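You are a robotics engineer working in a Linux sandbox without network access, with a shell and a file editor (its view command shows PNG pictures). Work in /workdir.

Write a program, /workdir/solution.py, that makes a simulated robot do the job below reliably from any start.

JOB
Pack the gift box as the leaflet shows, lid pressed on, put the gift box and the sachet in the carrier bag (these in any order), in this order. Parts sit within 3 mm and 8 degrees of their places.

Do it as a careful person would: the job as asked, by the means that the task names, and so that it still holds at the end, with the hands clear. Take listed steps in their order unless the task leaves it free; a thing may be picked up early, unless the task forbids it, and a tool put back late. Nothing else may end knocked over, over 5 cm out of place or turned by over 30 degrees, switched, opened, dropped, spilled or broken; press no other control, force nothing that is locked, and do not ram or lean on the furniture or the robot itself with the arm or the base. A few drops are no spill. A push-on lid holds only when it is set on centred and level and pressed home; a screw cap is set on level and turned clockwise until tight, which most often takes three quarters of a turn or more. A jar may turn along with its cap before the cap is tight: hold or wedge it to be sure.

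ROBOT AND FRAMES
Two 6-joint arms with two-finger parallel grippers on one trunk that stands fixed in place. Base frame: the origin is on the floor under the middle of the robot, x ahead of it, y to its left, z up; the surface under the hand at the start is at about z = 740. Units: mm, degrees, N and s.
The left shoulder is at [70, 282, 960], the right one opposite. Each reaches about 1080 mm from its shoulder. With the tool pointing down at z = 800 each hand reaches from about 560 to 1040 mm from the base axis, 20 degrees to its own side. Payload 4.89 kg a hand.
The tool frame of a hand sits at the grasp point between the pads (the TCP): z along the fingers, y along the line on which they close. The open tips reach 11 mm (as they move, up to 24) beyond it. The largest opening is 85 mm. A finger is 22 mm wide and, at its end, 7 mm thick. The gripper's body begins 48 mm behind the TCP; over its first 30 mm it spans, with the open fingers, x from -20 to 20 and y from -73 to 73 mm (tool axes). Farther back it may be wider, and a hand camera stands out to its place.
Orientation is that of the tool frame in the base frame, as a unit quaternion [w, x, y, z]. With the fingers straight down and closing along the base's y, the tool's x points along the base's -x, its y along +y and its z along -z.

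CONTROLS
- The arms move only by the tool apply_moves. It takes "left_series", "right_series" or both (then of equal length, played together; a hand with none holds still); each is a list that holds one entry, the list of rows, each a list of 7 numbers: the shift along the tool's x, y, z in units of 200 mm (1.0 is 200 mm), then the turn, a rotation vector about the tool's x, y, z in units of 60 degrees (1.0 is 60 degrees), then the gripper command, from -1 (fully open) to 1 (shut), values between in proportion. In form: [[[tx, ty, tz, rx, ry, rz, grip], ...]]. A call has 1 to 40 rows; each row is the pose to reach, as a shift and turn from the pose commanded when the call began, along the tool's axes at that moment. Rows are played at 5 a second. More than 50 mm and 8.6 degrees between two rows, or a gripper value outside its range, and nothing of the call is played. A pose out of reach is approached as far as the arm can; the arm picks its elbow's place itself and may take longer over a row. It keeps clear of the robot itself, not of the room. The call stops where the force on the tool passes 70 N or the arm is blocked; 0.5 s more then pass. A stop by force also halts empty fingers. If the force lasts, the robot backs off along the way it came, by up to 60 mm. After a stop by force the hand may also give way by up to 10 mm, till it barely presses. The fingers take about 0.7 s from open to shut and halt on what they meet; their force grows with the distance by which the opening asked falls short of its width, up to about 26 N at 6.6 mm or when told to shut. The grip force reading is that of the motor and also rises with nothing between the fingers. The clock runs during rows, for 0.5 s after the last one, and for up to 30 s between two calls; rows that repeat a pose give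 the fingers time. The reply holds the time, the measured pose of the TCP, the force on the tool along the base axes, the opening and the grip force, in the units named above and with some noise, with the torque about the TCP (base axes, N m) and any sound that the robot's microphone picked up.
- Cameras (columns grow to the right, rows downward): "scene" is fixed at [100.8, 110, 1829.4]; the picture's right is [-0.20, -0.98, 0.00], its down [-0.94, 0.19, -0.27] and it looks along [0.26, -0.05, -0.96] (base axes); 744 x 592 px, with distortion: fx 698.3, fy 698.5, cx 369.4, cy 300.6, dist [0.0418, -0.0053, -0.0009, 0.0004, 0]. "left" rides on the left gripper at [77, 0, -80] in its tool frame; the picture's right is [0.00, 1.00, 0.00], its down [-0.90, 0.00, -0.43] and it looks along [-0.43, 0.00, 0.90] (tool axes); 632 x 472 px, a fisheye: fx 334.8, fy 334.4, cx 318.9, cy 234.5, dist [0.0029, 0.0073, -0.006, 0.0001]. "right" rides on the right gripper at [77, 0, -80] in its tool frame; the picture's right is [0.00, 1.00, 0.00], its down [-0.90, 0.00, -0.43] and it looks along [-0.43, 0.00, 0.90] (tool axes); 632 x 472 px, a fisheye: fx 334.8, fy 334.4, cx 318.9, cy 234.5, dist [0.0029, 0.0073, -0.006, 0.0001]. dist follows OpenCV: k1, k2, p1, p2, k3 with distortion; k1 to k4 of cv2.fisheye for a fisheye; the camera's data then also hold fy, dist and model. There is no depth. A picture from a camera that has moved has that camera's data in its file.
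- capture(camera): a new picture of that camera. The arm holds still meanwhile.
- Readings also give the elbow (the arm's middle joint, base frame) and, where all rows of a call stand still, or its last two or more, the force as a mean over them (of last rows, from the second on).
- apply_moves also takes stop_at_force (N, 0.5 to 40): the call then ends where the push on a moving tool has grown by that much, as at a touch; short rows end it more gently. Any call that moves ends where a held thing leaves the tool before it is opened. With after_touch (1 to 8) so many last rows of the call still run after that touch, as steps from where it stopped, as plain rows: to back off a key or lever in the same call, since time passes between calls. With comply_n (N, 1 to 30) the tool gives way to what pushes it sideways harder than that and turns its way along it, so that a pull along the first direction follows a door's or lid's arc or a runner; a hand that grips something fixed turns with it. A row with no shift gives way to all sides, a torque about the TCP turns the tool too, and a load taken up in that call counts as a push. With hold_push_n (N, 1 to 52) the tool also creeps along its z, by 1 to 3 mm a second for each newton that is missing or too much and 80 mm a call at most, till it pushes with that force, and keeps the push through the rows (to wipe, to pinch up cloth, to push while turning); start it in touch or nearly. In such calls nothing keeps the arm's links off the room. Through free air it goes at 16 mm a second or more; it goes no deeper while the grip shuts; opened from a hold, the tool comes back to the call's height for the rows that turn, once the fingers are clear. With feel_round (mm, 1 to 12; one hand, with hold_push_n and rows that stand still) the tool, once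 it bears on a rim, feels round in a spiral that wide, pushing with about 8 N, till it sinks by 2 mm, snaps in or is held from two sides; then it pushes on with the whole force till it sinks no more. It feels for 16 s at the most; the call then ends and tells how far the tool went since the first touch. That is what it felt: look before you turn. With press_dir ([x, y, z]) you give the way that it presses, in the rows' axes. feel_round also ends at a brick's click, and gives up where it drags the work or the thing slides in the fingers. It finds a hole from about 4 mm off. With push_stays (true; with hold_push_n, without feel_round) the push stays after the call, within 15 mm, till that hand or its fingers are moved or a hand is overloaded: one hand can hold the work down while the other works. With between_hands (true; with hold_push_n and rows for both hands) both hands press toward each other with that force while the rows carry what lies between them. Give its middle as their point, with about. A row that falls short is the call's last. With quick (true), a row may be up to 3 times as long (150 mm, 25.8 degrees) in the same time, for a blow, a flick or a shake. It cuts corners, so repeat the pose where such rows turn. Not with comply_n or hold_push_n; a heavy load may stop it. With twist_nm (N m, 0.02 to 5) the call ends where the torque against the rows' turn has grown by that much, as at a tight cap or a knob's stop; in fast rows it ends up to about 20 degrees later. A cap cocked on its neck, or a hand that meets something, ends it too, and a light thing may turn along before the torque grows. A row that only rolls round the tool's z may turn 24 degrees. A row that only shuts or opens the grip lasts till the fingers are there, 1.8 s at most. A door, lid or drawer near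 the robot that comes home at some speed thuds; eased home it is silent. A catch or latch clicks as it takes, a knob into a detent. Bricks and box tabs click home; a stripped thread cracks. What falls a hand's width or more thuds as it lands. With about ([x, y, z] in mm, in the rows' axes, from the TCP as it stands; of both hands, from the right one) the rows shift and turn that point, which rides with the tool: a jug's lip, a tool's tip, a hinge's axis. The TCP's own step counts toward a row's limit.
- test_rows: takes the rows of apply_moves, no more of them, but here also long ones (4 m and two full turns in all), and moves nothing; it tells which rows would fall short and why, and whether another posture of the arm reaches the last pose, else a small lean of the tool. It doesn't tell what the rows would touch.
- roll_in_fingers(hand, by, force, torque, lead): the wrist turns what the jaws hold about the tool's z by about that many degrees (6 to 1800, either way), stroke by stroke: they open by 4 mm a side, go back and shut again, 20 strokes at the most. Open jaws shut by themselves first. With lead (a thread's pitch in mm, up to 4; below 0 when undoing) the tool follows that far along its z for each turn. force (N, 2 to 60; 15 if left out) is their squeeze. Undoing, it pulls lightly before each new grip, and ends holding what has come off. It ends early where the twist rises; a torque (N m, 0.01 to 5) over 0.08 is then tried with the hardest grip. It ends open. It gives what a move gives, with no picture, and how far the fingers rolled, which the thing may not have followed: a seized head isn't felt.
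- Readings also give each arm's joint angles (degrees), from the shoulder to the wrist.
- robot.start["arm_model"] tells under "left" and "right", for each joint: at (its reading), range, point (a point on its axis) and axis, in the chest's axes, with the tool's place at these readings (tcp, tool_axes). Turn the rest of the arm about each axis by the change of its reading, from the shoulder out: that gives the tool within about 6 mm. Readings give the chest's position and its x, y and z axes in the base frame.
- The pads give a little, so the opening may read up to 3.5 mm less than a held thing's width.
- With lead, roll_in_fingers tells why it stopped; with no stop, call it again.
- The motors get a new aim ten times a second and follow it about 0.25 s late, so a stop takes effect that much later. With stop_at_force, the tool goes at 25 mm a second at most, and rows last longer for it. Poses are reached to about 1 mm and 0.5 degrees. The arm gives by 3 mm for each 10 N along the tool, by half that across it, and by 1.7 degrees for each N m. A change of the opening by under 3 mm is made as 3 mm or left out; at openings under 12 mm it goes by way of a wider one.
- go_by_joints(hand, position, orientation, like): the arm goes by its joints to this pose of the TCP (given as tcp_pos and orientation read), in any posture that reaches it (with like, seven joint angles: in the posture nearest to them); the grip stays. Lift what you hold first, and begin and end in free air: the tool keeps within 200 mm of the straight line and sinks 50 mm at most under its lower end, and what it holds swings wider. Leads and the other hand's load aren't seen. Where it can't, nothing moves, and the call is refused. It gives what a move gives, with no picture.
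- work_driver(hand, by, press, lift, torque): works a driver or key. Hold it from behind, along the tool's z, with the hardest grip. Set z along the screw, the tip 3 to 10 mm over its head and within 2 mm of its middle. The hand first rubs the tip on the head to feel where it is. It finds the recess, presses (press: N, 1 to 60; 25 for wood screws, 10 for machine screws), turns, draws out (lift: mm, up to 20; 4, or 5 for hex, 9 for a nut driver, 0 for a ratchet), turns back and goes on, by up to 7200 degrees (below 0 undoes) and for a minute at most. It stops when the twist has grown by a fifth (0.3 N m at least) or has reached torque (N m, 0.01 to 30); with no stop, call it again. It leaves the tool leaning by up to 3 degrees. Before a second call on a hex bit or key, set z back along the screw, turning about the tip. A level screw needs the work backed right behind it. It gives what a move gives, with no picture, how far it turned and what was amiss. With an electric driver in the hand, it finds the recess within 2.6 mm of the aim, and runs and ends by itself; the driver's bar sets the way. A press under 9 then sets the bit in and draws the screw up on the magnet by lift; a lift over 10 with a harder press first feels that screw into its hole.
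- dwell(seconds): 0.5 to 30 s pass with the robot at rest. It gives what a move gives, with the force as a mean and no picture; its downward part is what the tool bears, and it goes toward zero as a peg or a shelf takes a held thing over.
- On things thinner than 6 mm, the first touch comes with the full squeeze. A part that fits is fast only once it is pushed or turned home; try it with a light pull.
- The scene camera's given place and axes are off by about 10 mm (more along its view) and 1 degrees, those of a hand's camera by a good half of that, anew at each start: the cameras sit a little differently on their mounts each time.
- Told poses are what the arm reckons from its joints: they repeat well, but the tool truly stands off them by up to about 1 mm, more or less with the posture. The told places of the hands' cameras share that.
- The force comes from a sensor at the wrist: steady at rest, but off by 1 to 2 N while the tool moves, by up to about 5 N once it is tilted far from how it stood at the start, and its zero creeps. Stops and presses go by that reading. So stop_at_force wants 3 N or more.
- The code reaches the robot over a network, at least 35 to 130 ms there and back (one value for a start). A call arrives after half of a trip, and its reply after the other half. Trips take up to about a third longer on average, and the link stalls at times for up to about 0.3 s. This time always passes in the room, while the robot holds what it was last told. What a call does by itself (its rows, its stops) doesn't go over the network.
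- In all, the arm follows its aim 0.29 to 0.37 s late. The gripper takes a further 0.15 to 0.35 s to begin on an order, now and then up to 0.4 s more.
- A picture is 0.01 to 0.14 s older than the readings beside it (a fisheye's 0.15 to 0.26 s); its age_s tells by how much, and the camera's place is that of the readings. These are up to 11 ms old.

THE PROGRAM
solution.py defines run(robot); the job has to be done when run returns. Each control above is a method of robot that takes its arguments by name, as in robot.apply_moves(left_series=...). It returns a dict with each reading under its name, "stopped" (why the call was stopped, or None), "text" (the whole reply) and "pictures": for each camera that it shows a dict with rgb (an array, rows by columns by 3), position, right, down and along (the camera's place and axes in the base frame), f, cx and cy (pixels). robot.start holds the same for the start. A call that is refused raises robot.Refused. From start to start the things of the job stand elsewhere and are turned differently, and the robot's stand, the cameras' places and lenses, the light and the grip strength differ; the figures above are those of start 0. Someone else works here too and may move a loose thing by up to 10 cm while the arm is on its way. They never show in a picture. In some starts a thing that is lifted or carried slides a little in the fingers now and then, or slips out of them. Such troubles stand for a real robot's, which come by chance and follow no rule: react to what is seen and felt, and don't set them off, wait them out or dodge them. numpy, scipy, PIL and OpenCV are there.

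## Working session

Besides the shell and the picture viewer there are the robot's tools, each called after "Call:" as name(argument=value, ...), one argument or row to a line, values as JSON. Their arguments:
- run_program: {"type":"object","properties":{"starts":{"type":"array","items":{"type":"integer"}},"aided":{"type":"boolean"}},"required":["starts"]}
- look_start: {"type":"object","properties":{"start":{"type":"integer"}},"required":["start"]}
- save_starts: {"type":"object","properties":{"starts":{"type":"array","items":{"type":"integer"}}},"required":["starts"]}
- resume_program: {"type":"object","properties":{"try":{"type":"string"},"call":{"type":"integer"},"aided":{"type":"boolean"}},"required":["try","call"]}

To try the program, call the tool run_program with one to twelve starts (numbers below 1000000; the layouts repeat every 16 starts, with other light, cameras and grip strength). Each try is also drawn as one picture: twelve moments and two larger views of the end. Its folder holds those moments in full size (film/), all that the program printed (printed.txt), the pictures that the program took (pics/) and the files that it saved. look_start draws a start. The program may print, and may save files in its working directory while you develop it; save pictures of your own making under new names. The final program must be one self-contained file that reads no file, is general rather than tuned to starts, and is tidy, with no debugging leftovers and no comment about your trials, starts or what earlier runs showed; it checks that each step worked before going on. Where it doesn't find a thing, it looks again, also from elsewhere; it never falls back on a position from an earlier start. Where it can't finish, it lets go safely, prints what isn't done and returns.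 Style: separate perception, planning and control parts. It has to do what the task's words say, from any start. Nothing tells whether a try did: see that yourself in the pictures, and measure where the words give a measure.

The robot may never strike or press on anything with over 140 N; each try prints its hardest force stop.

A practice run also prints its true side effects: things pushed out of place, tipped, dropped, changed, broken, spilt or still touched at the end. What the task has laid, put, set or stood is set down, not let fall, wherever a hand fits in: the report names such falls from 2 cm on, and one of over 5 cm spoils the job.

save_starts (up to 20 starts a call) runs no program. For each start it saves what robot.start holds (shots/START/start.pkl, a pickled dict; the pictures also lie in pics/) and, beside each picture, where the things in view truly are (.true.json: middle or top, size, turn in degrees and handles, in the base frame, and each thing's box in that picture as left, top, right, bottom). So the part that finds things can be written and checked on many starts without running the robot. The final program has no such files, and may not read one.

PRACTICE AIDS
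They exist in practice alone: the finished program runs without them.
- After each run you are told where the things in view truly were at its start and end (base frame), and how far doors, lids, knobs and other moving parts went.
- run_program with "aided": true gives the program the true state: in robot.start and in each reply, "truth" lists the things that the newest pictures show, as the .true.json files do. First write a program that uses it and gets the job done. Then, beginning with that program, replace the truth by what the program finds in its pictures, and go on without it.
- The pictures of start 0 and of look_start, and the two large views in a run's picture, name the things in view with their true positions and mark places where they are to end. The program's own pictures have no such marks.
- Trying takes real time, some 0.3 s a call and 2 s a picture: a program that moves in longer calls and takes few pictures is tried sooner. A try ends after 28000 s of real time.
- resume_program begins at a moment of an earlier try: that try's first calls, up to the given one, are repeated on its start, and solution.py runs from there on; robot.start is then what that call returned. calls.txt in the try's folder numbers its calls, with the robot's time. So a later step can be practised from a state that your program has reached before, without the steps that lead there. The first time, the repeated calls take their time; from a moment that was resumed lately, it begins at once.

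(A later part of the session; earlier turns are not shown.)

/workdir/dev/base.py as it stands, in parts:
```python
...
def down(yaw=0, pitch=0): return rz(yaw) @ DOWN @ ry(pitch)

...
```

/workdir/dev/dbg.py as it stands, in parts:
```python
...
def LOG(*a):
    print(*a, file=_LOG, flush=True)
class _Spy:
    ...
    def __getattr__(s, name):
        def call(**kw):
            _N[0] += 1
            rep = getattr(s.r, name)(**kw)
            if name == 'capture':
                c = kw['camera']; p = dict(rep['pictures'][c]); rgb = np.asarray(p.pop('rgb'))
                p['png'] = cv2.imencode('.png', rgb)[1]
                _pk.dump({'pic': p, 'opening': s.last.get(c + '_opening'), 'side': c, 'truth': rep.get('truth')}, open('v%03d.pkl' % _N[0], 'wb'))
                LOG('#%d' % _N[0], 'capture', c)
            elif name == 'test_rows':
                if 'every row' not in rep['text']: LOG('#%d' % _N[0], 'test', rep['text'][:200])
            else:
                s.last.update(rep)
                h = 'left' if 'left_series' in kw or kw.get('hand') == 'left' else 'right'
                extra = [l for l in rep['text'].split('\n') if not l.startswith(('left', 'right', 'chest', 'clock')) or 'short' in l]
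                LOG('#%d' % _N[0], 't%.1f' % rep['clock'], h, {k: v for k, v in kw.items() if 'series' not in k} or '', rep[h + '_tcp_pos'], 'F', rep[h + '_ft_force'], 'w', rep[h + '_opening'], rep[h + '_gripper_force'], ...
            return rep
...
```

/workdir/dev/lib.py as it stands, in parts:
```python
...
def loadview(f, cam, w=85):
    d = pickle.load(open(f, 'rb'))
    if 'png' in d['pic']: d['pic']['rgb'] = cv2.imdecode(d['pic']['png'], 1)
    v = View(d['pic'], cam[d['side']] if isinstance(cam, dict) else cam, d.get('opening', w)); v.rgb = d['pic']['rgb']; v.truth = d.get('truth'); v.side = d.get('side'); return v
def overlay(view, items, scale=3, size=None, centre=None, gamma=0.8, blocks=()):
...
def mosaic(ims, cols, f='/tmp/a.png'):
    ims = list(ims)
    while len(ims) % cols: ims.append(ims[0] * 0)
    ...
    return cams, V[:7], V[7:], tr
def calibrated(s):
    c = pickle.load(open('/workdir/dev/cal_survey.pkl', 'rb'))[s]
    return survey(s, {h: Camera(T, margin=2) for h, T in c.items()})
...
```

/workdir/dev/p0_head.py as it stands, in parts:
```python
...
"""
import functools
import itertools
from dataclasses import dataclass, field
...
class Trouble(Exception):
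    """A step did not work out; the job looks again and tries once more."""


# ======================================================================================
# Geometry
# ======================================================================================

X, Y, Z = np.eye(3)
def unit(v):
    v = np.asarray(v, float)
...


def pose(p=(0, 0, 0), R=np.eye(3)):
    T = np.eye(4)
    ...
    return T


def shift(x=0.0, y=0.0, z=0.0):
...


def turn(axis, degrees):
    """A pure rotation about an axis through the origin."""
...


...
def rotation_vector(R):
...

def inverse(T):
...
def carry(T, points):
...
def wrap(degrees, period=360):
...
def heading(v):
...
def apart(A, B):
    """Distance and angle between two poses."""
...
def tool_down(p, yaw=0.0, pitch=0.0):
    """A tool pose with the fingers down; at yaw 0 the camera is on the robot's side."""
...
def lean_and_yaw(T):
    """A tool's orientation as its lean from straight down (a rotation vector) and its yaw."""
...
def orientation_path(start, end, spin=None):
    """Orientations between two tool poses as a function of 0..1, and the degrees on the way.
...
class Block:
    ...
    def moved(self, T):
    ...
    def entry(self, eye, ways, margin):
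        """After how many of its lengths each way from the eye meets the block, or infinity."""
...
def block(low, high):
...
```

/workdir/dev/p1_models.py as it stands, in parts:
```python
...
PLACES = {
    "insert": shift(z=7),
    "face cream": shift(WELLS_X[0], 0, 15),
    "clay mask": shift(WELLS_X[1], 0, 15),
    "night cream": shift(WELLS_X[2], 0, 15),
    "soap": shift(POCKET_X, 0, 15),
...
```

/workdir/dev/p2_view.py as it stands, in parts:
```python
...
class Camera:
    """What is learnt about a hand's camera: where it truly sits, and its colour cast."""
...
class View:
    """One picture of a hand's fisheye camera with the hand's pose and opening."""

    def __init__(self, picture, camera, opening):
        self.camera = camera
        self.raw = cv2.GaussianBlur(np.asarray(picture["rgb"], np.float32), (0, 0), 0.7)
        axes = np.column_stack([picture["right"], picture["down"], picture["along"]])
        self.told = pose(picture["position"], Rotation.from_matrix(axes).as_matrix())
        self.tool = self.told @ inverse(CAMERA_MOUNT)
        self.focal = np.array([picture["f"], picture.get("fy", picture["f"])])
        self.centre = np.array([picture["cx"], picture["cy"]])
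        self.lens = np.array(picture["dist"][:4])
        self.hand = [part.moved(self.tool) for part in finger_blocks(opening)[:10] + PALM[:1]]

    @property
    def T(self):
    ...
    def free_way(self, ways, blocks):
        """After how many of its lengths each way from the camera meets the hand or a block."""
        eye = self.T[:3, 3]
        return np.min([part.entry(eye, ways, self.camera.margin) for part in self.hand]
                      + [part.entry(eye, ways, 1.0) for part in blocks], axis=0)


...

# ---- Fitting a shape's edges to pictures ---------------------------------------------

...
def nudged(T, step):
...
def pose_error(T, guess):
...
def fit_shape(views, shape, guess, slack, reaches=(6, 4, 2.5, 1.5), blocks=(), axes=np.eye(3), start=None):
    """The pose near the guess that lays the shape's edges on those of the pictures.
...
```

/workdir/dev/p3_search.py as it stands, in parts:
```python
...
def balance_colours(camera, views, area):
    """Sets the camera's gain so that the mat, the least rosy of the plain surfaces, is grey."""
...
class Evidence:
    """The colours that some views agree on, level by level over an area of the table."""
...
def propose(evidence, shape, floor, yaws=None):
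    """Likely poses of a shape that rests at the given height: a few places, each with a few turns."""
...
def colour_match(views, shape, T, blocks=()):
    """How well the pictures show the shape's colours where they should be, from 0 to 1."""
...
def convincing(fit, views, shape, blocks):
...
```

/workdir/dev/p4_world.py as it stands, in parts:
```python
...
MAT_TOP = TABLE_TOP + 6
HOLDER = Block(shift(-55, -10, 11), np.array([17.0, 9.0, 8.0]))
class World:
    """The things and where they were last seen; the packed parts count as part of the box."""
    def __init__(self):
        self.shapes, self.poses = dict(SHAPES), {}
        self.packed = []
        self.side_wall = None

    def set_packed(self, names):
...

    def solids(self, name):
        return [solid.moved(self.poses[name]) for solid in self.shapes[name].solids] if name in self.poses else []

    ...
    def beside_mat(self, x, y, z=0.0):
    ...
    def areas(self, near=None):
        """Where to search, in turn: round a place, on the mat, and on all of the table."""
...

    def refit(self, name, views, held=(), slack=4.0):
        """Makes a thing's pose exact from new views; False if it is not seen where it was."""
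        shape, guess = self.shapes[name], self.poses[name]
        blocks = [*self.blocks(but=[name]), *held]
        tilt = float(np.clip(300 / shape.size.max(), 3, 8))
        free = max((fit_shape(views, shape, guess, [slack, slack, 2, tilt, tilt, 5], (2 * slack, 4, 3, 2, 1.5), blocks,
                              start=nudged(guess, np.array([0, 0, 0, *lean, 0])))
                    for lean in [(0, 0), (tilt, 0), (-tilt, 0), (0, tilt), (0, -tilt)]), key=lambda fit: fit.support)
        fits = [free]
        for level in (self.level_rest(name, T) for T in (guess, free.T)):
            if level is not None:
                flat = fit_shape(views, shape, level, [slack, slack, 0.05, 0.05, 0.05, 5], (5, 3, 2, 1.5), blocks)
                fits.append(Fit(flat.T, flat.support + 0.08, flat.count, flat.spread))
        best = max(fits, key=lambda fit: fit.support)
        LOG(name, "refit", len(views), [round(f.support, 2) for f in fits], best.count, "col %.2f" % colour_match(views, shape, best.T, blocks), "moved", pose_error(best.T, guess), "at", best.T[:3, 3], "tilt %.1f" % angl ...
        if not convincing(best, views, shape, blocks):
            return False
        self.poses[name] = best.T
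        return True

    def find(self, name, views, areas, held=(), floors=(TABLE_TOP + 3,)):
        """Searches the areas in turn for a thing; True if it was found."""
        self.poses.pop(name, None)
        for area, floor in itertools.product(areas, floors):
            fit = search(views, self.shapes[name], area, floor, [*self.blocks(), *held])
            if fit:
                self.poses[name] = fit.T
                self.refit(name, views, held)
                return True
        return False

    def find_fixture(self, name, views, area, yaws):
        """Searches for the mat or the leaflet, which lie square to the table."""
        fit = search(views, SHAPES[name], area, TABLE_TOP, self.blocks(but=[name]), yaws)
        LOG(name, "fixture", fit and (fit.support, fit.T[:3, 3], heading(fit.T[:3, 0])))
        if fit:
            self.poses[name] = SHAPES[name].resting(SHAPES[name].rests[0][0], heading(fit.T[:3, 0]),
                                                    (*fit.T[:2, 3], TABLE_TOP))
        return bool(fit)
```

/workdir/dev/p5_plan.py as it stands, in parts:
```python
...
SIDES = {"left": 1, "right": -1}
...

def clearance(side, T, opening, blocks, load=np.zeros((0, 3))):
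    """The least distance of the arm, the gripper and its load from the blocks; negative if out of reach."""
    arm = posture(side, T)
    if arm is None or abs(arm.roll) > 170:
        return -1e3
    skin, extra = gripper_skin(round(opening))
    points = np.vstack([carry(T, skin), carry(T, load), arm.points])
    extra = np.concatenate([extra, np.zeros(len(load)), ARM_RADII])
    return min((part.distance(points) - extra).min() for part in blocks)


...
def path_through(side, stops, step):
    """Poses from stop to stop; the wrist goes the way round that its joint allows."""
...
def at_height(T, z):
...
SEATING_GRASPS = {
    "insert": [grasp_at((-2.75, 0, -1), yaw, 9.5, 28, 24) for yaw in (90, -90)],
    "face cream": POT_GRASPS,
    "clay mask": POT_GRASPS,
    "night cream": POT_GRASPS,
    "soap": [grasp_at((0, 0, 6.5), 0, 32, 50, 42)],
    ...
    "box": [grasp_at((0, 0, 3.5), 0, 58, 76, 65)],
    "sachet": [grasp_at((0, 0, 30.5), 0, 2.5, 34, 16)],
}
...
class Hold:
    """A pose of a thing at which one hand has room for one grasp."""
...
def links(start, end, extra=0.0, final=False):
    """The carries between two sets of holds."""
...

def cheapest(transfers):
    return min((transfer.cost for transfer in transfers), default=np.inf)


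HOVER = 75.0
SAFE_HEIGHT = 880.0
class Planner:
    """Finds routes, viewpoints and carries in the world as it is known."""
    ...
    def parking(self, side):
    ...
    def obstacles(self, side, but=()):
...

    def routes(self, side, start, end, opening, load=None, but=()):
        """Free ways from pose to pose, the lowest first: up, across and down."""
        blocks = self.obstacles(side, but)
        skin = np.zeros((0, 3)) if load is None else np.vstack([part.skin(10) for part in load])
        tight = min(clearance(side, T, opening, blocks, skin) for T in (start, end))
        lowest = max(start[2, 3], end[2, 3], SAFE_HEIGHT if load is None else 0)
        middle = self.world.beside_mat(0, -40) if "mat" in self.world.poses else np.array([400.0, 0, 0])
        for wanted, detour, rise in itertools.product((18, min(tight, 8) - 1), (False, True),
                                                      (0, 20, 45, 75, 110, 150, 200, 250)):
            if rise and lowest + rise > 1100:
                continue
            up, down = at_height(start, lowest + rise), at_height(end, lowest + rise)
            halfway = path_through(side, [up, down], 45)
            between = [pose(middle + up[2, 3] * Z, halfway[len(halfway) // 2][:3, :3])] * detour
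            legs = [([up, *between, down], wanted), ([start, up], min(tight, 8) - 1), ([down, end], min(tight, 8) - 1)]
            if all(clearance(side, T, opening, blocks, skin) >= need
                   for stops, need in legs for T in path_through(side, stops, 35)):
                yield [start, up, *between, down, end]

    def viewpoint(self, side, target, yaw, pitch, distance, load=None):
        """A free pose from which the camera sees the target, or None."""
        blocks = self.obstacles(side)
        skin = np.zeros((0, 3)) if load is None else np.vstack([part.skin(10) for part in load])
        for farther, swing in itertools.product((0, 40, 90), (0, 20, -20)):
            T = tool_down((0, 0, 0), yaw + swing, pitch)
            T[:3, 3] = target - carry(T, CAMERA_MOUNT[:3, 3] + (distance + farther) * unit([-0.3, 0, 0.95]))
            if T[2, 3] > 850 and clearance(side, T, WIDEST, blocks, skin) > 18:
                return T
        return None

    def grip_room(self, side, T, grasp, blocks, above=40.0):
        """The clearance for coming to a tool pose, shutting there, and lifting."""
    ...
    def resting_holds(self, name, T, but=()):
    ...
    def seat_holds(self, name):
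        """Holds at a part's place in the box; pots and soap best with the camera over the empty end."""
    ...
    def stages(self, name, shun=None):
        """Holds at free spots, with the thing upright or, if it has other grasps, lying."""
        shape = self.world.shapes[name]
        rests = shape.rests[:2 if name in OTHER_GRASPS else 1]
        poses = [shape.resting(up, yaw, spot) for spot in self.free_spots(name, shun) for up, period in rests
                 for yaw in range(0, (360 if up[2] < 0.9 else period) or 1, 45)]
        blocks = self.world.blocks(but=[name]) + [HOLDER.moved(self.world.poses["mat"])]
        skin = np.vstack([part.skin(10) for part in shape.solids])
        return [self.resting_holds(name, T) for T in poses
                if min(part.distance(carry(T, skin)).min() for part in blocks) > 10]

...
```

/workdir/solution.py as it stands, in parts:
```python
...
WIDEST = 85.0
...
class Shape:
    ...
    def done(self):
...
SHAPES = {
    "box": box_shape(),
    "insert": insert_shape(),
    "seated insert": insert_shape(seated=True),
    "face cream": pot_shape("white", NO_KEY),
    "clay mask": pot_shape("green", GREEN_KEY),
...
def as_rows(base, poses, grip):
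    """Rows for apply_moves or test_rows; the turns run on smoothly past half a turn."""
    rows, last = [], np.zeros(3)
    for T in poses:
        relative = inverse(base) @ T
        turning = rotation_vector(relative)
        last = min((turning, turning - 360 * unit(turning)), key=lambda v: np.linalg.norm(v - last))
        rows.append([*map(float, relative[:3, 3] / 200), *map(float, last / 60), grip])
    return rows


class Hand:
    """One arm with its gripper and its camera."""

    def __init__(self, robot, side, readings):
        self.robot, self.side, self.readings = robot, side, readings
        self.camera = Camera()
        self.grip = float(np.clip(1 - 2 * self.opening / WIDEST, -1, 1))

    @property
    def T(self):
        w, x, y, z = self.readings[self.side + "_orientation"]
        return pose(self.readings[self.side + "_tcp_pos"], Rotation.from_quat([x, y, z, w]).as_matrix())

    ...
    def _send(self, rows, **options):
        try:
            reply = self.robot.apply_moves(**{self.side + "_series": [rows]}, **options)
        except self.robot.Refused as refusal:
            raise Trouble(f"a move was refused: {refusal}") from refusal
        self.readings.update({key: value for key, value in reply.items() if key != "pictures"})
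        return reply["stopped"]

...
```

```bash
cd /workdir && cat > dev/p6_control.py <<'E'


# ======================================================================================
# Control
# ======================================================================================

def as_rows(base, poses, grip):
    """Rows for apply_moves or test_rows; the turns run on smoothly past half a turn."""
    rows, last = [], np.zeros(3)
    for T in poses:
        relative = inverse(base) @ T
        turning = rotation_vector(relative)
        last = min((turning, turning - 360 * unit(turning)), key=lambda v: np.linalg.norm(v - last))
        rows.append([*map(float, relative[:3, 3] / 200), *map(float, last / 60), grip])
    return rows


class Hand:
    """One arm with its gripper and its camera."""

    def __init__(self, robot, side, readings):
        self.robot, self.side, self.readings = robot, side, readings
        self.camera = Camera()
        self.grip = float(np.clip(1 - 2 * self.opening / WIDEST, -1, 1))

    @property
    def T(self):
        w, x, y, z = self.readings[self.side + "_orientation"]
        return pose(self.readings[self.side + "_tcp_pos"], Rotation.from_quat([x, y, z, w]).as_matrix())

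    @property
    def opening(self):
        return float(self.readings[self.side + "_opening"])

    def _send(self, rows, **options):
        """Plays rows; True if a force stopped them."""
        try:
            reply = self.robot.apply_moves(**{self.side + "_series": [rows]}, **options)
        except self.robot.Refused as refusal:
            raise Trouble(f"a move was refused: {refusal}") from refusal
        self.readings.update({key: value for key, value in reply.items() if key != "pictures"})
        if reply["stopped"] and "left the tool" in reply["stopped"]:
            raise Trouble("what the hand held has slipped out")
        return bool(reply["stopped"])

    def _play(self, poses, **options):
        while poses:
            base, count = self.T, 1
            while count < min(40, len(poses)) and apart(base, poses[count])[1] < 150:
                count += 1
            if self._send(as_rows(base, poses[:count], self.grip), **options):
                return True
            if apart(self.T, poses[count - 1])[0] > 12:
                raise Trouble("the arm fell short of its aim")
            poses = poses[count:]
        return False

    def in_reach(self, path):
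        rows = as_rows(self.T, path, self.grip)
        try:
            reply = self.robot.test_rows(**{self.side + "_series": [rows[::-(len(rows) // 40 + 1)][::-1]]})
        except self.robot.Refused:
            return False
        return "every row is in reach" in reply["text"]

    def follow(self, path):
        """Moves through free air."""
        if self._play(path + path[-1:]):
            raise Trouble("the arm met something on its way")

    def glide(self, T, step=20.0):
        self.follow(path_through(self.side, [self.T, T], step))

    def feel(self, T, force, step=2.0):
        """Goes slowly to T, or till something pushes back with that force; returns the way left."""
        start = self.T
        between, degrees = orientation_path(start, T)
        count = int(np.ceil(max(apart(start, T)[0] / step, degrees / 3, 1)))
        line = [pose(start[:3, 3] + s * (T - start)[:3, 3], between(s)) for s in np.arange(1, count + 1) / count]
        self._play(line + [T], stop_at_force=force)
        return apart(self.T, T)[0]

    def press(self, force):
        """Pushes along the fingers for a moment; True if something was heard to snap home."""
        self._send([[0.0] * 6 + [self.grip]] * 10, hold_push_n=force)
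        return self.heard("snap")

    def heard(self, sound):
        return sound in self.readings.get("text", "")

    def fingers(self, opening):
        grip = float(np.clip(1 - 2 * opening / WIDEST, -1, 1))
        if grip != self.grip or abs(self.opening - opening) > 3:
            self.grip = grip
            self._send([[0.0] * 6 + [grip]] * 2)

    def borne(self):
        """The downward force on the tool while it stands still."""
        self._send([[0.0] * 6 + [self.grip]] * 4)
        return -float(self.readings[self.side + "_ft_force"][2])

    def look(self):
        picture = self.robot.capture(camera=self.side)["pictures"][self.side]
        return View(picture, self.camera, self.opening)


@dataclass
class Load:
    """What the working hand holds, with its pose in the tool frame and its weight."""
    name: str
    grasp: Grasp
    T: np.ndarray
    weight: float = 0.0


class Skills:
    """Looking, taking and putting down with one hand at a time, while the other is parked."""

    def __init__(self, robot, world):
        readings = {key: value for key, value in robot.start.items() if key != "pictures"}
        self.hands = {side: Hand(robot, side, readings) for side in SIDES}
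        self.hand = self.hands["left"]
        self.world, self.planner = world, Planner(world)
        self.load = None

    # ---- Moving

    def leave_start(self):
        """Brings both hands down, clear of the shelf, and out to their sides."""
        for side, hand in self.hands.items():
            x, y, _ = hand.T[:3, 3]
            hand.follow(path_through(side, [hand.T, tool_down((min(x, 360), y, 1060)), self.planner.parking(side)], 45))

    def load_blocks(self, tool=np.eye(4)):
        return [solid.moved(tool @ self.load.T) for solid in self.world.shapes[self.load.name].solids] if self.load else []

    def travel(self, T):
        hand = self.hand
        routes = self.planner.routes(hand.side, hand.T, T, hand.opening, self.load_blocks())
        for stops in itertools.islice(routes, 8):
            path = path_through(hand.side, stops, 32 if self.load else 45)
            if hand.in_reach(path):
                hand.follow(path)
                self.check_load()
                return
        raise NoWay(f"there is no free way for the {hand.side} hand")

    def park(self):
        self.travel(self.planner.parking(self.hand.side))

    def use(self, side):
        if side != self.hand.side:
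            self.park()
            self.hand = self.hands[side]

    def back_off(self):
        """After trouble: notes whether the load is still there, and draws the hand out of contact."""
        hand = self.hand
        if self.load and not self.holding():
            self.load = None
        if hand.T[2, 3] < SAFE_HEIGHT:
            hand.feel(shift(z=40) @ hand.T if self.load else hand.T @ shift(z=-60), 8, 5)

    # ---- Looking

    def look_from(self, sights):
        """Views of targets, given with yaw, pitch and distance, as far as the hand has room."""
        views = []
        for sight in sights:
            T = self.planner.viewpoint(self.hand.side, *sight, self.load_blocks())
            if T is not None:
                with contextlib.suppress(NoWay):
                    self.travel(T)
                    views.append(self.look())
        return views

    def look(self):
        view = self.hand.look()
        view.load = self.load_blocks(view.tool)
        return view

    def look_aside(self, target, tool):
        """One view of a target from across the direction of a tool pose."""
        yaw, now = lean_and_yaw(tool)[1], lean_and_yaw(self.hand.T)[1]
        for side_yaw in sorted((wrap(yaw + 90), wrap(yaw - 90)), key=lambda a: abs(a - now)):
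            views = self.look_from([(target, side_yaw, -15, 200)])
            if views:
                return views
        return []

    def measure(self, name, views):
        if not self.world.refit(name, views):
            self.world.forget(name)
            raise Trouble(f"the {name} is not where it was")

    def measure_load(self, view):
        """Sees how the load sits between the fingers; it can only shift and turn along the pads."""
        load, shape = self.load, self.world.shapes[self.load.name]
        if load.name != "tag":
            bare = dataclasses.replace(load)
            fit = fit_shape([view.unloaded()], shape, view.tool @ load.T, [3, 0.5, 1.5, 1, 5, 1], axes=view.tool[:3, :3])
            LOG(load.name, "in hand", pose_error(inverse(view.tool) @ fit.T, load.T), "s %.2f" % fit.support, fit.count, fit.spread)
            if fit.support > 0.4:
                load.T = inverse(view.tool) @ fit.T
                view.load = self.load_blocks(view.tool)

    # ---- Taking and putting down

    def holding(self):
        width = self.load.grasp.width
        return max(width - 5, 0.8) < self.hand.opening < width + 4

    def check_load(self):
        if self.load and not self.holding():
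            raise Trouble(f"the {self.load.name} is not in the hand")

    def pick(self, name, transfer):
        world, grasp = self.world, transfer.grasp
        world.poses[name] = transfer.start
        self.use(transfer.side)
        hand = self.hand
        views = self.look_aside(transfer.start[:3, 3], transfer.start @ grasp.T)
        if views:
            self.measure(name, views)
        hand.fingers(grasp.opening)
        self.travel(world.poses[name] @ grasp.T @ shift(z=-HOVER))
        views.append(self.look())
        self.measure(name, views)
        self.check_room(name, grasp)
        hand.glide(world.poses[name] @ grasp.T @ shift(z=-30))
        views.append(self.look())
        self.measure(name, views)
        self.check_room(name, grasp)
        unladen = hand.borne()
        if hand.feel(world.poses[name] @ grasp.T, 6, 4) > 3.5:
            raise Trouble(f"the fingers met something on their way round the {name}")
        hand.fingers(0)
        wanted = inverse(grasp.T)
        error = pose_error(inverse(hand.T) @ world.poses[name], wanted) * (1, 0, 1, 0, 1, 0)
        self.load = Load(name, grasp, nudged(wanted, error))
        world.forget(name)
        if not self.holding():
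            self.load = None
            hand.fingers(grasp.opening)
            raise Trouble(f"the fingers did not get hold of the {name}")
        hand.glide(shift(z=25) @ hand.T, 10)
        self.load.weight = hand.borne() - unladen
        LOG(name, "lifted, weight %.2f" % self.load.weight, "error", error)
        self.check_load()

    def check_room(self, name, grasp):
        blocks = self.planner.obstacles(self.hand.side, [name])
        if self.planner.grip_room(self.hand.side, self.world.poses[name] @ grasp.T, grasp, blocks) < 0:
            raise Trouble(f"there is no room to take the {name} this way")

    def let_go(self, retreat=55.0):
        """Opens the fingers and draws back along them; returns where the load was left."""
        hand, load = self.hand, self.load
        left_at = hand.T @ load.T
        self.load = None
        hand.fingers(load.grasp.release)
        hand.glide(hand.T @ shift(z=-retreat), 12)
        return left_at

    def set_down(self, place):
        """Stands the load on a free place of the mat."""
        hand, name = self.hand, self.load.name
        self.travel(shift(z=25) @ place @ inverse(self.load.T))
        self.measure_load(self.look())
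        hand.glide(shift(z=10) @ place @ inverse(self.load.T))
        if hand.feel(shift(z=-8) @ place @ inverse(self.load.T), 3.5) > 18:
            raise Trouble(f"something is in the way of the {name}")
        self.let_go()
        self.world.poses[name] = place
E
cat > dev/p7_job.py <<'E'


# ======================================================================================
# The job
# ======================================================================================

LOOSE_THINGS = ["box", "insert", "lid", "sachet", "clay mask", "night cream", "soap", "face cream", "tag"]
# How far a part sinks from the first rim that it could meet to its place.
SINKING = {"insert": 14.0, "lid": 34.0}
PECKS = [(0, 0), (0, 0), (1.2, 0), (-1.2, 0), (0, 1.2), (0, -1.2), (2.4, 0), (-2.4, 0)]
LID_FREE_AT = 6.5
BAG_FLOOR, BAG_END = -59.0, 116.5
BOX_IN_BAG = shift(-19, 0, BAG_FLOOR + 25.5)
ABOVE_BAG = 190.0


class Job:
    """The steps of the job in their order; each is checked, and tried again after trouble."""

    def __init__(self, robot):
        self.world = World()
        self.skills = Skills(robot, self.world)
        self.planner = self.skills.planner
        self.bagged = {}
        self.calibrated = set()

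    def run(self):
        steps = [("find the things", self.survey)]
        steps += [(f"pack the {name}", functools.partial(self.pack, name)) for name in PLACES]
        steps += [("put the box into the bag", self.bag_box), ("put the sachet into the bag", self.bag_sachet)]
        self.skills.leave_start()
        while steps and self.persist(*steps[0]):
            steps.pop(0)
        self.withdraw()
        print("Not done: " + ", ".join(title for title, _ in steps) if steps else "The job is done.")

    def persist(self, title, step, tries=7):
        for attempt in range(tries):
            try:
                LOG("=====", title, attempt)
                if attempt:
                    self.skills.back_off()
                    self.look_again(attempt)
                step()
                return True
            except Trouble as trouble:
                print(f"Trying to {title}: {trouble}.")
                LOG("TROUBLE", trouble)
        return False

    def withdraw(self):
        """Puts down what is still held and takes the hands clear."""
        skills = self.skills
        with contextlib.suppress(Trouble):
            skills.back_off()
            if skills.load:
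                self.put_aside()
        with contextlib.suppress(Trouble):
            skills.park()

    # ---- Finding the things

    def survey(self):
        world, skills = self.world, self.skills
        if "left" not in self.calibrated:
            skills.use("left")
            views = []
            for y in (330, 190, 50, -90):
                skills.travel(tool_down((360, y, 1000), -90, 15))
                views.append(skills.look())
            balance_colours(skills.hand.camera, views, [(250, 600), (-100, 350)])
            if not world.find_fixture("mat", views, [(250, 700), (-200, 350)], range(-99, -80, 2)):
                raise Trouble("the mat is not in view")
            for name in ("box", "insert"):
                if not world.find(name, views, world.areas()):
                    raise Trouble(f"the {name} is not in view")
            self.calibrate("left")
            world.find_fixture("mat", views, [(c - 30, c + 30) for c in world.beside_mat(0, 0)[:2]], range(-99, -80, 2))
            self.find_leaflet()
            self.look_again(0)
        self.calibrate("right")
        self.find_bag()

    def calibrate(self, side):
        """Learns where a hand's camera truly sits, from five sides of the box and the insert."""
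        world, skills, sign = self.world, self.skills, SIDES[side]
        if side in self.calibrated:
            return
        skills.use(side)
        names = ["insert", "box"]
        middle = np.mean([world.where(name)[:3, 3] for name in names], axis=0)
        views = skills.look_from([(middle, yaw * sign, pitch, distance) for yaw, pitch, distance in
                                  [(80, 10, 240), (0, 15, 210), (0, -20, 260), (-85, -10, 190), (-85, 15, 270)]])
        camera = skills.hand.camera
        if len(views) < 4:
            raise Trouble("there is no room to look at the box from all sides")
        balance_colours(camera, views, [(c - 150, c + 150) for c in world.beside_mat(0, 0)[:2]])
        poses, supports = calibrate(camera, views, [(SHAPES[name], world.poses[name]) for name in names])
        LOG("calibrated", side, pose_error(camera.correction, np.eye(4)), supports, camera.gain, [T[:3, 3] for T in poses])
        if supports.min() < 0.55:
            camera.correction = np.eye(4)
            raise Trouble("the pictures of the box and the insert do not agree")
        world.poses.update(zip(names, poses))
        camera.margin = 2.0
        self.calibrated.add(side)

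    def find_leaflet(self):
        """The leaflet is in the hands' way and tells where the wall is; unseen, it is taken to be near."""
        world, skills = self.world, self.skills
        views = []
        for y in (-100, 60):
            with contextlib.suppress(NoWay):
                skills.travel(pose(world.beside_mat(30, y, 1000)) @ turn(Y, -35) @ tool_down((0, 0, 0), -90, 10))
                views.append(skills.look())
        x, y, _ = world.beside_mat(260, -140)
        if views:
            world.find_fixture("leaflet", views, [(x - 60, x + 60), (y - 200, y + 200)], [-90])

    def find_bag(self):
        world, skills = self.world, self.skills
        skills.use("right")
        guess = world.last_seen.get("bag", world.beside_mat(15, -430))
        target = np.array([*(world.poses["bag"][:2, 3] if "bag" in world.poses else guess[:2]), TABLE_TOP + 80])
        views = skills.look_from([(target, 90, 25, 330), (target + (0, 60, 0), 90, 30, 300), (target + (0, 40, 0), -90, -5, 330)])
        if not ("bag" in world.poses and world.refit("bag", views)) and not world.find("bag", views, world.areas(target)[1:2]):
            raise Trouble("the bag is not in view")
        if world.poses["bag"][1, 0] < 0:
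            world.poses["bag"] = world.poses["bag"] @ turn(Z, 180)
        if world.side_wall is None:
            world.side_wall = world.poses["bag"][1, 3] - 262

    def missing(self):
        held = [self.skills.load.name] if self.skills.load else []
        return [name for name in LOOSE_THINGS if name not in (*self.world.poses, *self.world.packed, *self.bagged, *held)]

    def look_again(self, attempt):
        """Looks over the table, checks each thing's place and searches for those that are gone."""
        world, skills = self.world, self.skills
        if "left" not in self.calibrated:
            return
        swing = 25 * (attempt % 3) * (-1) ** attempt
        sights = [(world.beside_mat(x, y, MAT_TOP), yaw + swing, pitch, 310) for x, y, yaw, pitch in
                  [(0, -130, -90, 15), (0, 40, -90, 10), (20, 230, -90, 10), (40, 220, 0, -5), (0, -60, 0, 0), (40, 150, 80, 5)]]
        views = []
        for side in sorted(self.calibrated, key=lambda side: side != skills.hand.side)[:1 if skills.load else 2]:
            skills.use(side)
            views += skills.look_from(sights)
            for name in LOOSE_THINGS:
                if name in world.poses and not world.refit(name, views):
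                    world.forget(name)
            for name in self.missing():
                world.find(name, views, world.areas(world.likely_place(name)))
            if not self.missing():
                break

    # ---- Carrying

    def bring(self, name, goal):
        """Takes a thing and, if need be, sets it down on the way; returns the carry that ends at the goal."""
        world, skills, planner = self.world, self.skills, self.planner
        if skills.load and skills.load.name != name:
            self.put_aside()
        for _ in range(5):
            if skills.load:
                start = {(skills.hand.side, skills.load.grasp): Hold(skills.hand.T @ skills.load.T, 0.0)}
            else:
                start = planner.resting_holds(name, world.where(name))
            transfers = planner.transfers(name, start, goal())
            LOG(name, "transfers", [(t.side, round(t.cost, 1), t.final) for t in transfers[:4]])
            if not transfers:
                self.make_room(name, goal)
                continue
            transfer = min(transfers[:20], key=lambda t: t.cost + 0.8 * (t.side != skills.hand.side))
            if not skills.load:
                skills.pick(name, transfer)
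            if transfer.final:
                return transfer
            skills.set_down(transfer.end)
        raise Trouble(f"there is no way to bring the {name} to its place")

    def make_room(self, name, goal):
        raise Trouble(f"there is no room to take the {name}")

    def put_aside(self):
        skills = self.skills
        start = {(skills.hand.side, skills.load.grasp): Hold(skills.hand.T @ skills.load.T, 0.0)}
        transfers = [transfer for stage in self.planner.stages(skills.load.name) for transfer in links(start, stage)]
        if not transfers:
            raise Trouble(f"there is no free place for the {skills.load.name}")
        skills.set_down(min(transfers, key=lambda transfer: transfer.cost).end)

    # ---- Packing

    def pack(self, name):
        world, skills = self.world, self.skills
        world.where("box")
        transfer = self.bring(name, lambda: self.planner.seat_holds(name))
        place = inverse(world.poses["box"]) @ transfer.end
        self.lower_into_box(name, place)
        if name == "lid":
            snapped = skills.hand.heard("snap") or skills.hand.press(15) or skills.hand.press(24)
            LOG("snapped", snapped)
        skills.let_go()
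        skills.hand.fingers(70)
        if name == "insert" and place[0, 0] < 0:
            world.poses["box"] = world.poses["box"] @ turn(Z, 180)
        error = world.seat_error(name, [skills.look()])
        if name == "lid":
            world.poses["box"] = world.poses["box"] @ shift(z=16.5)
        world.set_packed(world.packed + [name])

    def lower_into_box(self, name, place):
        """Aims the load by sight and lowers it by feel; where it meets a rim, tries a little to one side."""
        world, skills, hand = self.world, self.skills, self.skills.hand
        sinking = SINKING.get(name, 24.0)

        def aim(x, y, z):
            return world.poses["box"] @ shift(x, y, z) @ place @ inverse(skills.load.T)

        toward_robot = -np.sign(world.poses["box"][0, 1])
        looks = [(75 * toward_robot, 36), (40 * toward_robot, 14)] if name == "lid" else [(0, 55), (0, 6)]
        for attempt, (x, y) in enumerate(PECKS):
            views = []
            for aside, above in looks * (attempt < 2):
                (hand.glide if views else skills.travel)(aim(0, aside, sinking + above))
                views.append(skills.look())
                skills.measure_load(views[-1])
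                skills.measure("box", views)
            for _ in range(2):
                hand.glide(aim(x, y, sinking + (8 if name == "lid" else 3)), 15)
            LOG("aim error", pose_error(hand.T, aim(x, y, sinking + (8 if name == "lid" else 3))))
            short = hand.feel(aim(x, y, -4), 4.5) - 4
            LOG(name, "PECK", attempt, "short %.1f" % short)
            skills.check_load()
            if short < (LID_FREE_AT if name == "lid" else 3.0):
                return
            hand.glide(aim(x, y, sinking + 6), 10)
        self.put_aside()
        raise Trouble(f"the {name} does not go into its place")

    # ---- Bagging

    def lower_into_bag(self, name, place, tolerance):
        world, skills = self.world, self.skills
        if not skills.load:
            self.find_bag()

        def goal():
            poses = [world.where("bag") @ place @ flip for flip in world.shapes[name].symmetries]
            holds = [self.planner.holds([T], SEATING_GRASPS[name], [name, "bag"], ABOVE_BAG) for T in poses]
            if name == "box":
                return next(h for T, h in zip(poses, holds) if (T @ SEATING_GRASPS[name][0].T)[1, 0] > 0)
            return self.planner.holds(poses, SEATING_GRASPS[name], [name, "bag"], ABOVE_BAG)

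        transfer = self.bring(name, goal)
        hand, place = skills.hand, inverse(world.poses["bag"]) @ transfer.end

        def aim(z):
            return shift(z=z) @ world.poses["bag"] @ place @ inverse(skills.load.T)

        skills.travel(aim(ABOVE_BAG))
        view = skills.look()
        skills.measure_load(view)
        skills.measure("bag", [view])
        for _ in range(2):
            hand.glide(aim(ABOVE_BAG))
        short = hand.feel(aim(-6), 3.5, 4) - 6
        LOG(name, "BAG short %.1f" % short)
        if short > tolerance:
            hand.glide(aim(ABOVE_BAG), 10)
            raise Trouble(f"the {name} met something on its way into the bag")
        skills.check_load()

    def bag_box(self):
        world, skills = self.world, self.skills
        self.lower_into_bag("box", BOX_IN_BAG, 6)
        self.bagged["box"] = inverse(world.poses["bag"]) @ skills.let_go(32)
        skills.hand.fingers(0)
        skills.hand.glide(at_height(skills.hand.T, 1010), 15)

    def bag_sachet(self):
        world, skills = self.world, self.skills
        gap = (self.bagged["box"][0, 3] + 95 + BAG_END) / 2
        self.lower_into_bag("sachet", shift(gap, 0, BAG_FLOOR + 47.5) @ turn(Z, 90), 12)
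        self.bagged["sachet"] = inverse(world.poses["bag"]) @ skills.let_go(60)
        skills.hand.glide(at_height(skills.hand.T, 1010), 15)
        skills.hand.fingers(WIDEST)
        skills.look()
        self.find_bag()


def run(robot):
    Job(robot).run()
E
python - <<'E'
p='/workdir/dev/p0_head.py'; s=open(p).read()
s=s.replace("import functools\n","import contextlib\nimport copy\nimport functools\n")
s=s.replace('''tries once more."""

''','''tries once more."""


class NoWay(Trouble):
    """The hand has no free way to a pose."""

''',1)
open(p,'w').write(s)
p='/workdir/dev/p6_control.py'; s=open(p).read()
s=s.replace("            bare = dataclasses.replace(load)\n","")
s=s.replace('''            fit = fit_shape([view.unloaded()], shape''','''            view.load = []
            fit = fit_shape([view], shape''')
s=s.replace('''                load.T = inverse(view.tool) @ fit.T
                view.load = self.load_blocks(view.tool)''','''                load.T = inverse(view.tool) @ fit.T
            view.load = self.load_blocks(view.tool)''')
open(p,'w').write(s)
p='/workdir/dev/p0_head.py'; s=open(p).read()
s=s.replace("import copy\n","")
open(p,'w').write(s)
p='/workdir/dev/p2_view.py'; s=open(p).read()
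s=s.replace('''PALM[:1]]
''','''PALM[:1]]
        self.load = []
''')
s=s.replace('''"""One picture of a hand's fisheye camera with the hand's pose and opening."""''','''"""One picture of a hand's fisheye camera, with the hand and what it holds."""''')
s=s.replace('''        return np.min([part.entry(eye, ways, self.camera.margin) for part in self.hand]''','''        return np.min([part.entry(eye, ways, self.camera.margin) for part in self.hand + self.load]''')
open(p,'w').write(s)
p='/workdir/dev/p5_plan.py'; s=open(p).read()
s=s.replace('''    def routes(self, side, start, end, opening, load=None, but=()):
        """Free ways from pose to pose, the lowest first: up, across and down."""
        blocks = self.obstacles(side, but)
        skin = np.zeros((0, 3)) if load is None else np.vstack([part.skin(10) for part in load])
''','''    def routes(self, side, start, end, opening, load):
        """Free ways from pose to pose, the lowest first: up, across and down."""
        blocks, skin = self.obstacles(side), skin_of(load)
''')
s=s.replace("SAFE_HEIGHT if load is None else 0)","0 if load else SAFE_HEIGHT)")
s=s.replace('''distance, load=None):
        """A free pose from which the camera sees the target, or None."""
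        blocks = self.obstacles(side)
        skin = np.zeros((0, 3)) if load is None else np.vstack([part.skin(10) for part in load])
''','''distance, load):
        """A free pose from which the camera sees the target, or None."""
        blocks, skin = self.obstacles(side), skin_of(load)
''')
s=s.replace('''        skin = np.vstack([part.skin(10) for part in shape.solids])
''','''        skin = skin_of(shape.solids)
''')
s=s.replace('''def clearance(side, T, opening, blocks, load=np.zeros((0, 3))):''','''def skin_of(blocks):
    return np.vstack([np.zeros((0, 3))] + [part.skin(10) for part in blocks])


def clearance(side, T, opening, blocks, load=skin_of([])):''')
s=s.replace('0, 2.5, 34, 16)]','0, 2.5, 34, 13)]')
open(p,'w').write(s)
p='/workdir/dev/p4_world.py'; s=open(p).read()
s=s.replace('''        self.packed = []
''','''        self.packed, self.last_seen = [], {}
''')
s=s.replace('''    def solids(self''','''    def where(self, name):
        if name not in self.poses:
            raise Trouble(f"the {name} is not to be seen")
        return self.poses[name]

    def forget(self, name):
        if name in self.poses:
            self.last_seen[name] = self.poses.pop(name)[:3, 3]

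    def likely_place(self, name):
        return self.last_seen.get(name, carry(self.poses["mat"], HOLDER.T[:3, 3]) if name == "tag" else None)

    def solids(self''',1)
s=s.replace("def refit(self, name, views, held=(), slack=4.0):","def refit(self, name, views, slack=4.0):")
s=s.replace("blocks = [*self.blocks(but=[name]), *held]","blocks = self.blocks(but=[name])")
s=s.replace("def find(self, name, views, areas, held=(), floors=(TABLE_TOP + 3,)):","def find(self, name, views, areas, floors=(TABLE_TOP + 3,)):")
s=s.replace("[*self.blocks(), *held])","self.blocks())").replace("self.refit(name, views, held)","self.refit(name, views)")
s=s.replace('''    def find_fixture''','''    def seat_error(self, name, views):
        """How far a part is seen to be from its place in the box, in mm and degrees; None if it is not seen there."""
        box, shape = self.poses["box"], self.shapes[name]
        blocks = [blind.moved(box) for blind in self.shapes["box"].blinds] * (name != "lid")
        if name == "insert":
            blocks = [block((-95, -29, -9), (95, 29, 7)).moved(box)]
        fit = fit_shape(views, shape, box @ PLACES[name], [2, 2, 3, 3, 3, 3], (5, 4, 2.5, 1.5), blocks)
        LOG(name, "SEAT", pose_error(inverse(box) @ fit.T, PLACES[name]), "s %.2f" % fit.support, fit.count, "col %.2f" % colour_match(views, shape, fit.T, blocks))
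        return apart(fit.T, box @ PLACES[name]) if convincing(fit, views, shape, blocks) else None

    def find_fixture''')
open(p,'w').write(s)
E
cat > dev/build.sh <<'E'
#!/bin/sh
cd /workdir && cat dev/p[0-7]_*.py dev/dbg.py > solution.py && python -c "import ast;ast.parse(open('solution.py').read())" && wc -l solution.py
E
chmod +x dev/build.sh; dev/build.sh
```

```text
1834 solution.py
```

Call:
run_program(
  starts=[35,37],
)

```text
start 35: the program ran to its end; ended at 102 s after 88 calls; force stops 0; side effects: none; picture: runs/011_start35/film.png
truly, at the start (base frame, mm): gift box middle [601.0, -104.0, 755.0], turned 83.0 degrees; black box insert middle [504.0, -123.0, 758.0], turned -92.0 degrees; mini face cream pot middle [388.0, 38.0, 766.0], turned 48.0 degrees; mini clay mask pot middle [530.0, 159.0, 766.0], turned 30.0 degrees; mini night cream pot middle [443.0, 99.0, 766.0], turned -102.0 degrees; pink guest soap middle [599.0, 65.0, 766.0], turned 64.0 degrees; small thank-you tag middle [503.0, 22.0, 766.0], turned -92.0 degrees; gold box lid middle [382.0, -151.0, 767.0], turned -102.0 degrees; carrier bag middle [531.0, -472.0, 802.0]; sachet middle [614.0, 175.0, 794.0], turned -86.0 degrees
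truly, at the end (base frame, mm): gift box middle [601.0, -104.0, 755.0], turned 83.0 degrees; black box insert middle [504.0, -123.0, 758.0], turned -92.0 degrees; mini face cream pot middle [388.0, 38.0, 766.0], turned 48.0 degrees; mini clay mask pot middle [530.0, 159.0, 766.0], turned 30.0 degrees; mini night cream pot middle [443.0, 99.0, 766.0], turned -102.0 degrees; pink guest soap middle [599.0, 65.0, 766.0], turned 64.0 degrees; small thank-you tag middle [503.0, 22.0, 766.0], turned -92.0 degrees; gold box lid middle [382.0, -151.0, 767.0], turned -102.0 degrees; carrier bag middle [531.0, -472.0, 802.0]; sachet middle [614.0, 175.0, 794.0], turned -86.0 degrees; red tape gun middle [540.0, 577.0, 769.0], turned 10.0 degrees
truly, parts that move: white carton right bottom flap turns from 90 (shut) to 0 (open) degrees: -0 at the start, -0 to -0 on the way, -0 at the end; white carton back bottom flap turns from 90 (shut) to 0 (open) degrees: 0 at the start, 0 to 0 on the way, 0 at the end; white carton right wall turns from 90 (shut) to 0 (open) degrees: 2 at the start, 2 to 2 on the way, 2 at the end
Trying to find the things: the mat is not in view.
Trying to find the things: the mat is not in view.
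Trying to find the things: the mat is not in view.
Trying to find the things: the mat is not in view.
Trying to find the things: the mat is not in view.
Trying to find the things: the mat is not in view.
Trying to find the things: the mat is not in view.
Not done: find the things, pack the insert, pack the face cream, pack the clay mask, pack the night cream, pack the soap, pack the tag, pack the lid, put the box into the bag, put the sachet into the bag

start 37: the program ran to its end; ended at 162 s after 119 calls; force stops 0; side effects: none; picture: runs/011_start37/film.png
truly, at the start (base frame, mm): gift box middle [497.0, 5.0, 755.0], turned 81.0 degrees; black box insert middle [388.0, -39.0, 758.0], turned -93.0 degrees; mini face cream pot middle [334.0, 337.0, 760.0], turned -135.0 degrees; mini clay mask pot middle [518.0, 175.0, 766.0], turned 166.0 degrees; mini night cream pot middle [284.0, 253.0, 766.0], turned -40.0 degrees; pink guest soap middle [536.0, 300.0, 766.0], turned -108.0 degrees; small thank-you tag middle [390.0, 106.0, 766.0], turned -93.0 degrees; gold box lid middle [286.0, -127.0, 767.0], turned -95.0 degrees; carrier bag middle [431.0, -372.0, 802.0]; sachet middle [424.0, 297.0, 794.0], turned 152.0 degrees; lip balm leaflet middle [639.0, 25.0, 1480.0], turned -90.0 degrees; gift box leaflet middle [675.0, -148.0, 873.0], turned -90.0 degrees
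truly, at the end (base frame, mm): gift box middle [497.0, 5.0, 755.0], turned 81.0 degrees; black box insert middle [388.0, -39.0, 758.0], turned -93.0 degrees; mini face cream pot middle [334.0, 337.0, 760.0], turned -135.0 degrees; mini clay mask pot middle [518.0, 175.0, 766.0], turned 166.0 degrees; mini night cream pot middle [284.0, 253.0, 766.0], turned -40.0 degrees; pink guest soap middle [536.0, 300.0, 766.0], turned -108.0 degrees; small thank-you tag middle [390.0, 106.0, 766.0], turned -93.0 degrees; gold box lid middle [286.0, -127.0, 767.0], turned -95.0 degrees; carrier bag middle [431.0, -372.0, 802.0]; sachet middle [424.0, 297.0, 794.0], turned 152.0 degrees; gift kit board middle [397.0, 50.0, 751.0], turned -93.0 degrees; gift box leaflet middle [675.0, -148.0, 873.0], turned -90.0 degrees; red tape gun middle [440.0, 677.0, 769.0], turned 10.0 degrees
Trying to find the things: the mat is not in view.
Trying to find the things: the mat is not in view.
Trying to find the things: the mat is not in view.
Trying to find the things: the mat is not in view.
Trying to find the things: the mat is not in view.
Trying to find the things: there is no room to look at the box from all sides.
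Trying to find the things: there is no free way for the right hand.
Not done: find the things, pack the insert, pack the face cream, pack the clay mask, pack the night cream, pack the soap, pack the tag, pack the lid, put the box into the bag, put the sachet into the bag
```

```bash
cd /workdir && wc -l dev/p*.py; grep -v '^#' runs/011_start37/log.txt | tail -32 | cut -c1-220; cat > /tmp/t8.py <<'E'
exec(open('/workdir/dev/lib.py').read())
d=sys.argv[1]
cams={'left':Camera(),'right':Camera()}
V=[loadview(f,cams) for f in sorted(glob.glob(d+'/v*.pkl'))[:4]]
balance_colours(cams['left'],V,[(250,600),(-100,350)]); print(cams['left'].gain)
sh=SHAPES['mat']
ev=Evidence(V,[(250, 700), (-200, 350)],6,[])
for T in propose(ev,sh,740,range(-99,-80,2)):
    f=fit_shape(V,sh,T,[20,20,20,1,1,15],(13,6,4,2.5,1.5,1.5))
    print(T[:3,3],heading(T[:3,0]),f.T[:3,3],f.support,colour_match(V,sh,f.T))
    if 'best' not in dir() or f.support>best.support: best=f
mosaic([overlay(v,[(sh,best.T)],1) for v in V],2)
E
python /tmp/t8.py runs/011_start35
```

```text
  169 dev/p0_head.py
  282 dev/p1_models.py
  210 dev/p2_view.py
  154 dev/p3_search.py
  131 dev/p4_world.py
  290 dev/p5_plan.py
  274 dev/p6_control.py
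  293 dev/p7_job.py
 1803 total
TROUBLE the mat is not in view
===== find the things 1
mat fixture None
TROUBLE the mat is not in view
===== find the things 2
mat fixture None
TROUBLE the mat is not in view
===== find the things 3
mat fixture None
TROUBLE the mat is not in view
===== find the things 4
mat fixture None
TROUBLE the mat is not in view
===== find the things 5
mat fixture (0.5530014903127575, array([397.75,  47.52, 749.79]), -92.96578169357852)
box refit 4 [0.93, 0.94, 0.94] 432 col 0.99 moved [ 1.91 -0.3  -5.35 -0.64 -0.08 -0.28] at [499.81   0.22 755.  ] tilt 0.0
insert refit 4 [0.91, 0.75, 0.75] 928 col 1.02 moved [-0. -0.  0.  0.  0. -0.] at [387.85 -43.58 763.65] tilt 0.9
calibrated left [ 0.55 -4.27  4.56  0.04 -0.18  0.08] [0.95 0.95 0.9  0.94 0.95] [0.96 0.99 1.1 ] [array([387.45, -39.56, 757.76]), array([497.36,   4.22, 754.57])]
mat fixture None
box refit 6 [0.74, 0.83, 0.83] 1202 col 0.93 moved [-0.55 -0.32  0.44  0.01  0.1   0.27] at [496.82   3.9  755.01] tilt 0.0
insert refit 6 [0.79, 0.87, 0.87] 1743 col 0.97 moved [-0.29 -0.09  0.24  0.05  0.06  0.18] at [387.16 -39.64 758.  ] tilt 0.0
lid refit 6 [0.71, 0.79, 0.79] 664 col 0.93 moved [-0.07 -0.01 -0.14  0.15  0.15 -0.03] at [ 285.55 -127.39  766.4 ] tilt 0.0
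sachet refit 6 [0.71, 0.78, 0.78] 437 col 0.95 moved [-0.04  0.03  0.45  0.42  0.17  0.03] at [424.77 296.8  793.5 ] tilt 0.0
clay mask refit 6 [0.68, 0.74, 0.75] 726 col 0.95 moved [ 0.28 -0.07 -1.08 -0.2   0.39 -0.29] at [518.3  174.39 765.81] tilt 0.0
night cream refit 6 [0.7, 0.73, 0.74] 636 col 0.89 moved [-0.71  0.24 -1.89 -0.66 -0.81  0.09] at [284.17 253.69 765.8 ] tilt 0.0
soap refit 6 [0.81, 0.85, 0.85] 553 col 1.02 moved [ 0.31  0.19 -1.4  -0.07 -0.68 -0.18] at [536.75 298.54 765.7 ] tilt 0.0
face cream refit 6 [0.7, 0.77, 0.77] 392 col 0.93 moved [-0.36  0.44 -1.59  0.43  0.85 -0.49] at [334.19 337.03 759.8 ] tilt 0.0
tag refit 6 [0.64, 0.67, 0.67] 679 col 0.88 moved [ 0.07  0.29 -1.62 -2.75  0.73  0.1 ] at [389.52 104.96 766.  ] tilt 0.0
TROUBLE there is no room to look at the box from all sides
===== find the things 6
TROUBLE there is no free way for the right hand
real 136
[0.93 0.89 0.88]
[520. -38. 743.] -88.999999999911 [511.68 -35.46 744.1 ] 0.4795386403761157 0.7101356385027369
[514. 148. 743.] -90.999999999909 [518.27 168.17 739.81] 0.289211005939842 0.4620022760607748
[514. 184. 743.] -90.999999999909 [518.31 168.36 739.62] 0.29097941706452235 0.46477354987206576
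[ 526. -134.  743.] -80.999999999919 [ 528.93 -130.73  748.66] 0.11081005213803066 0.6285606312425314
```

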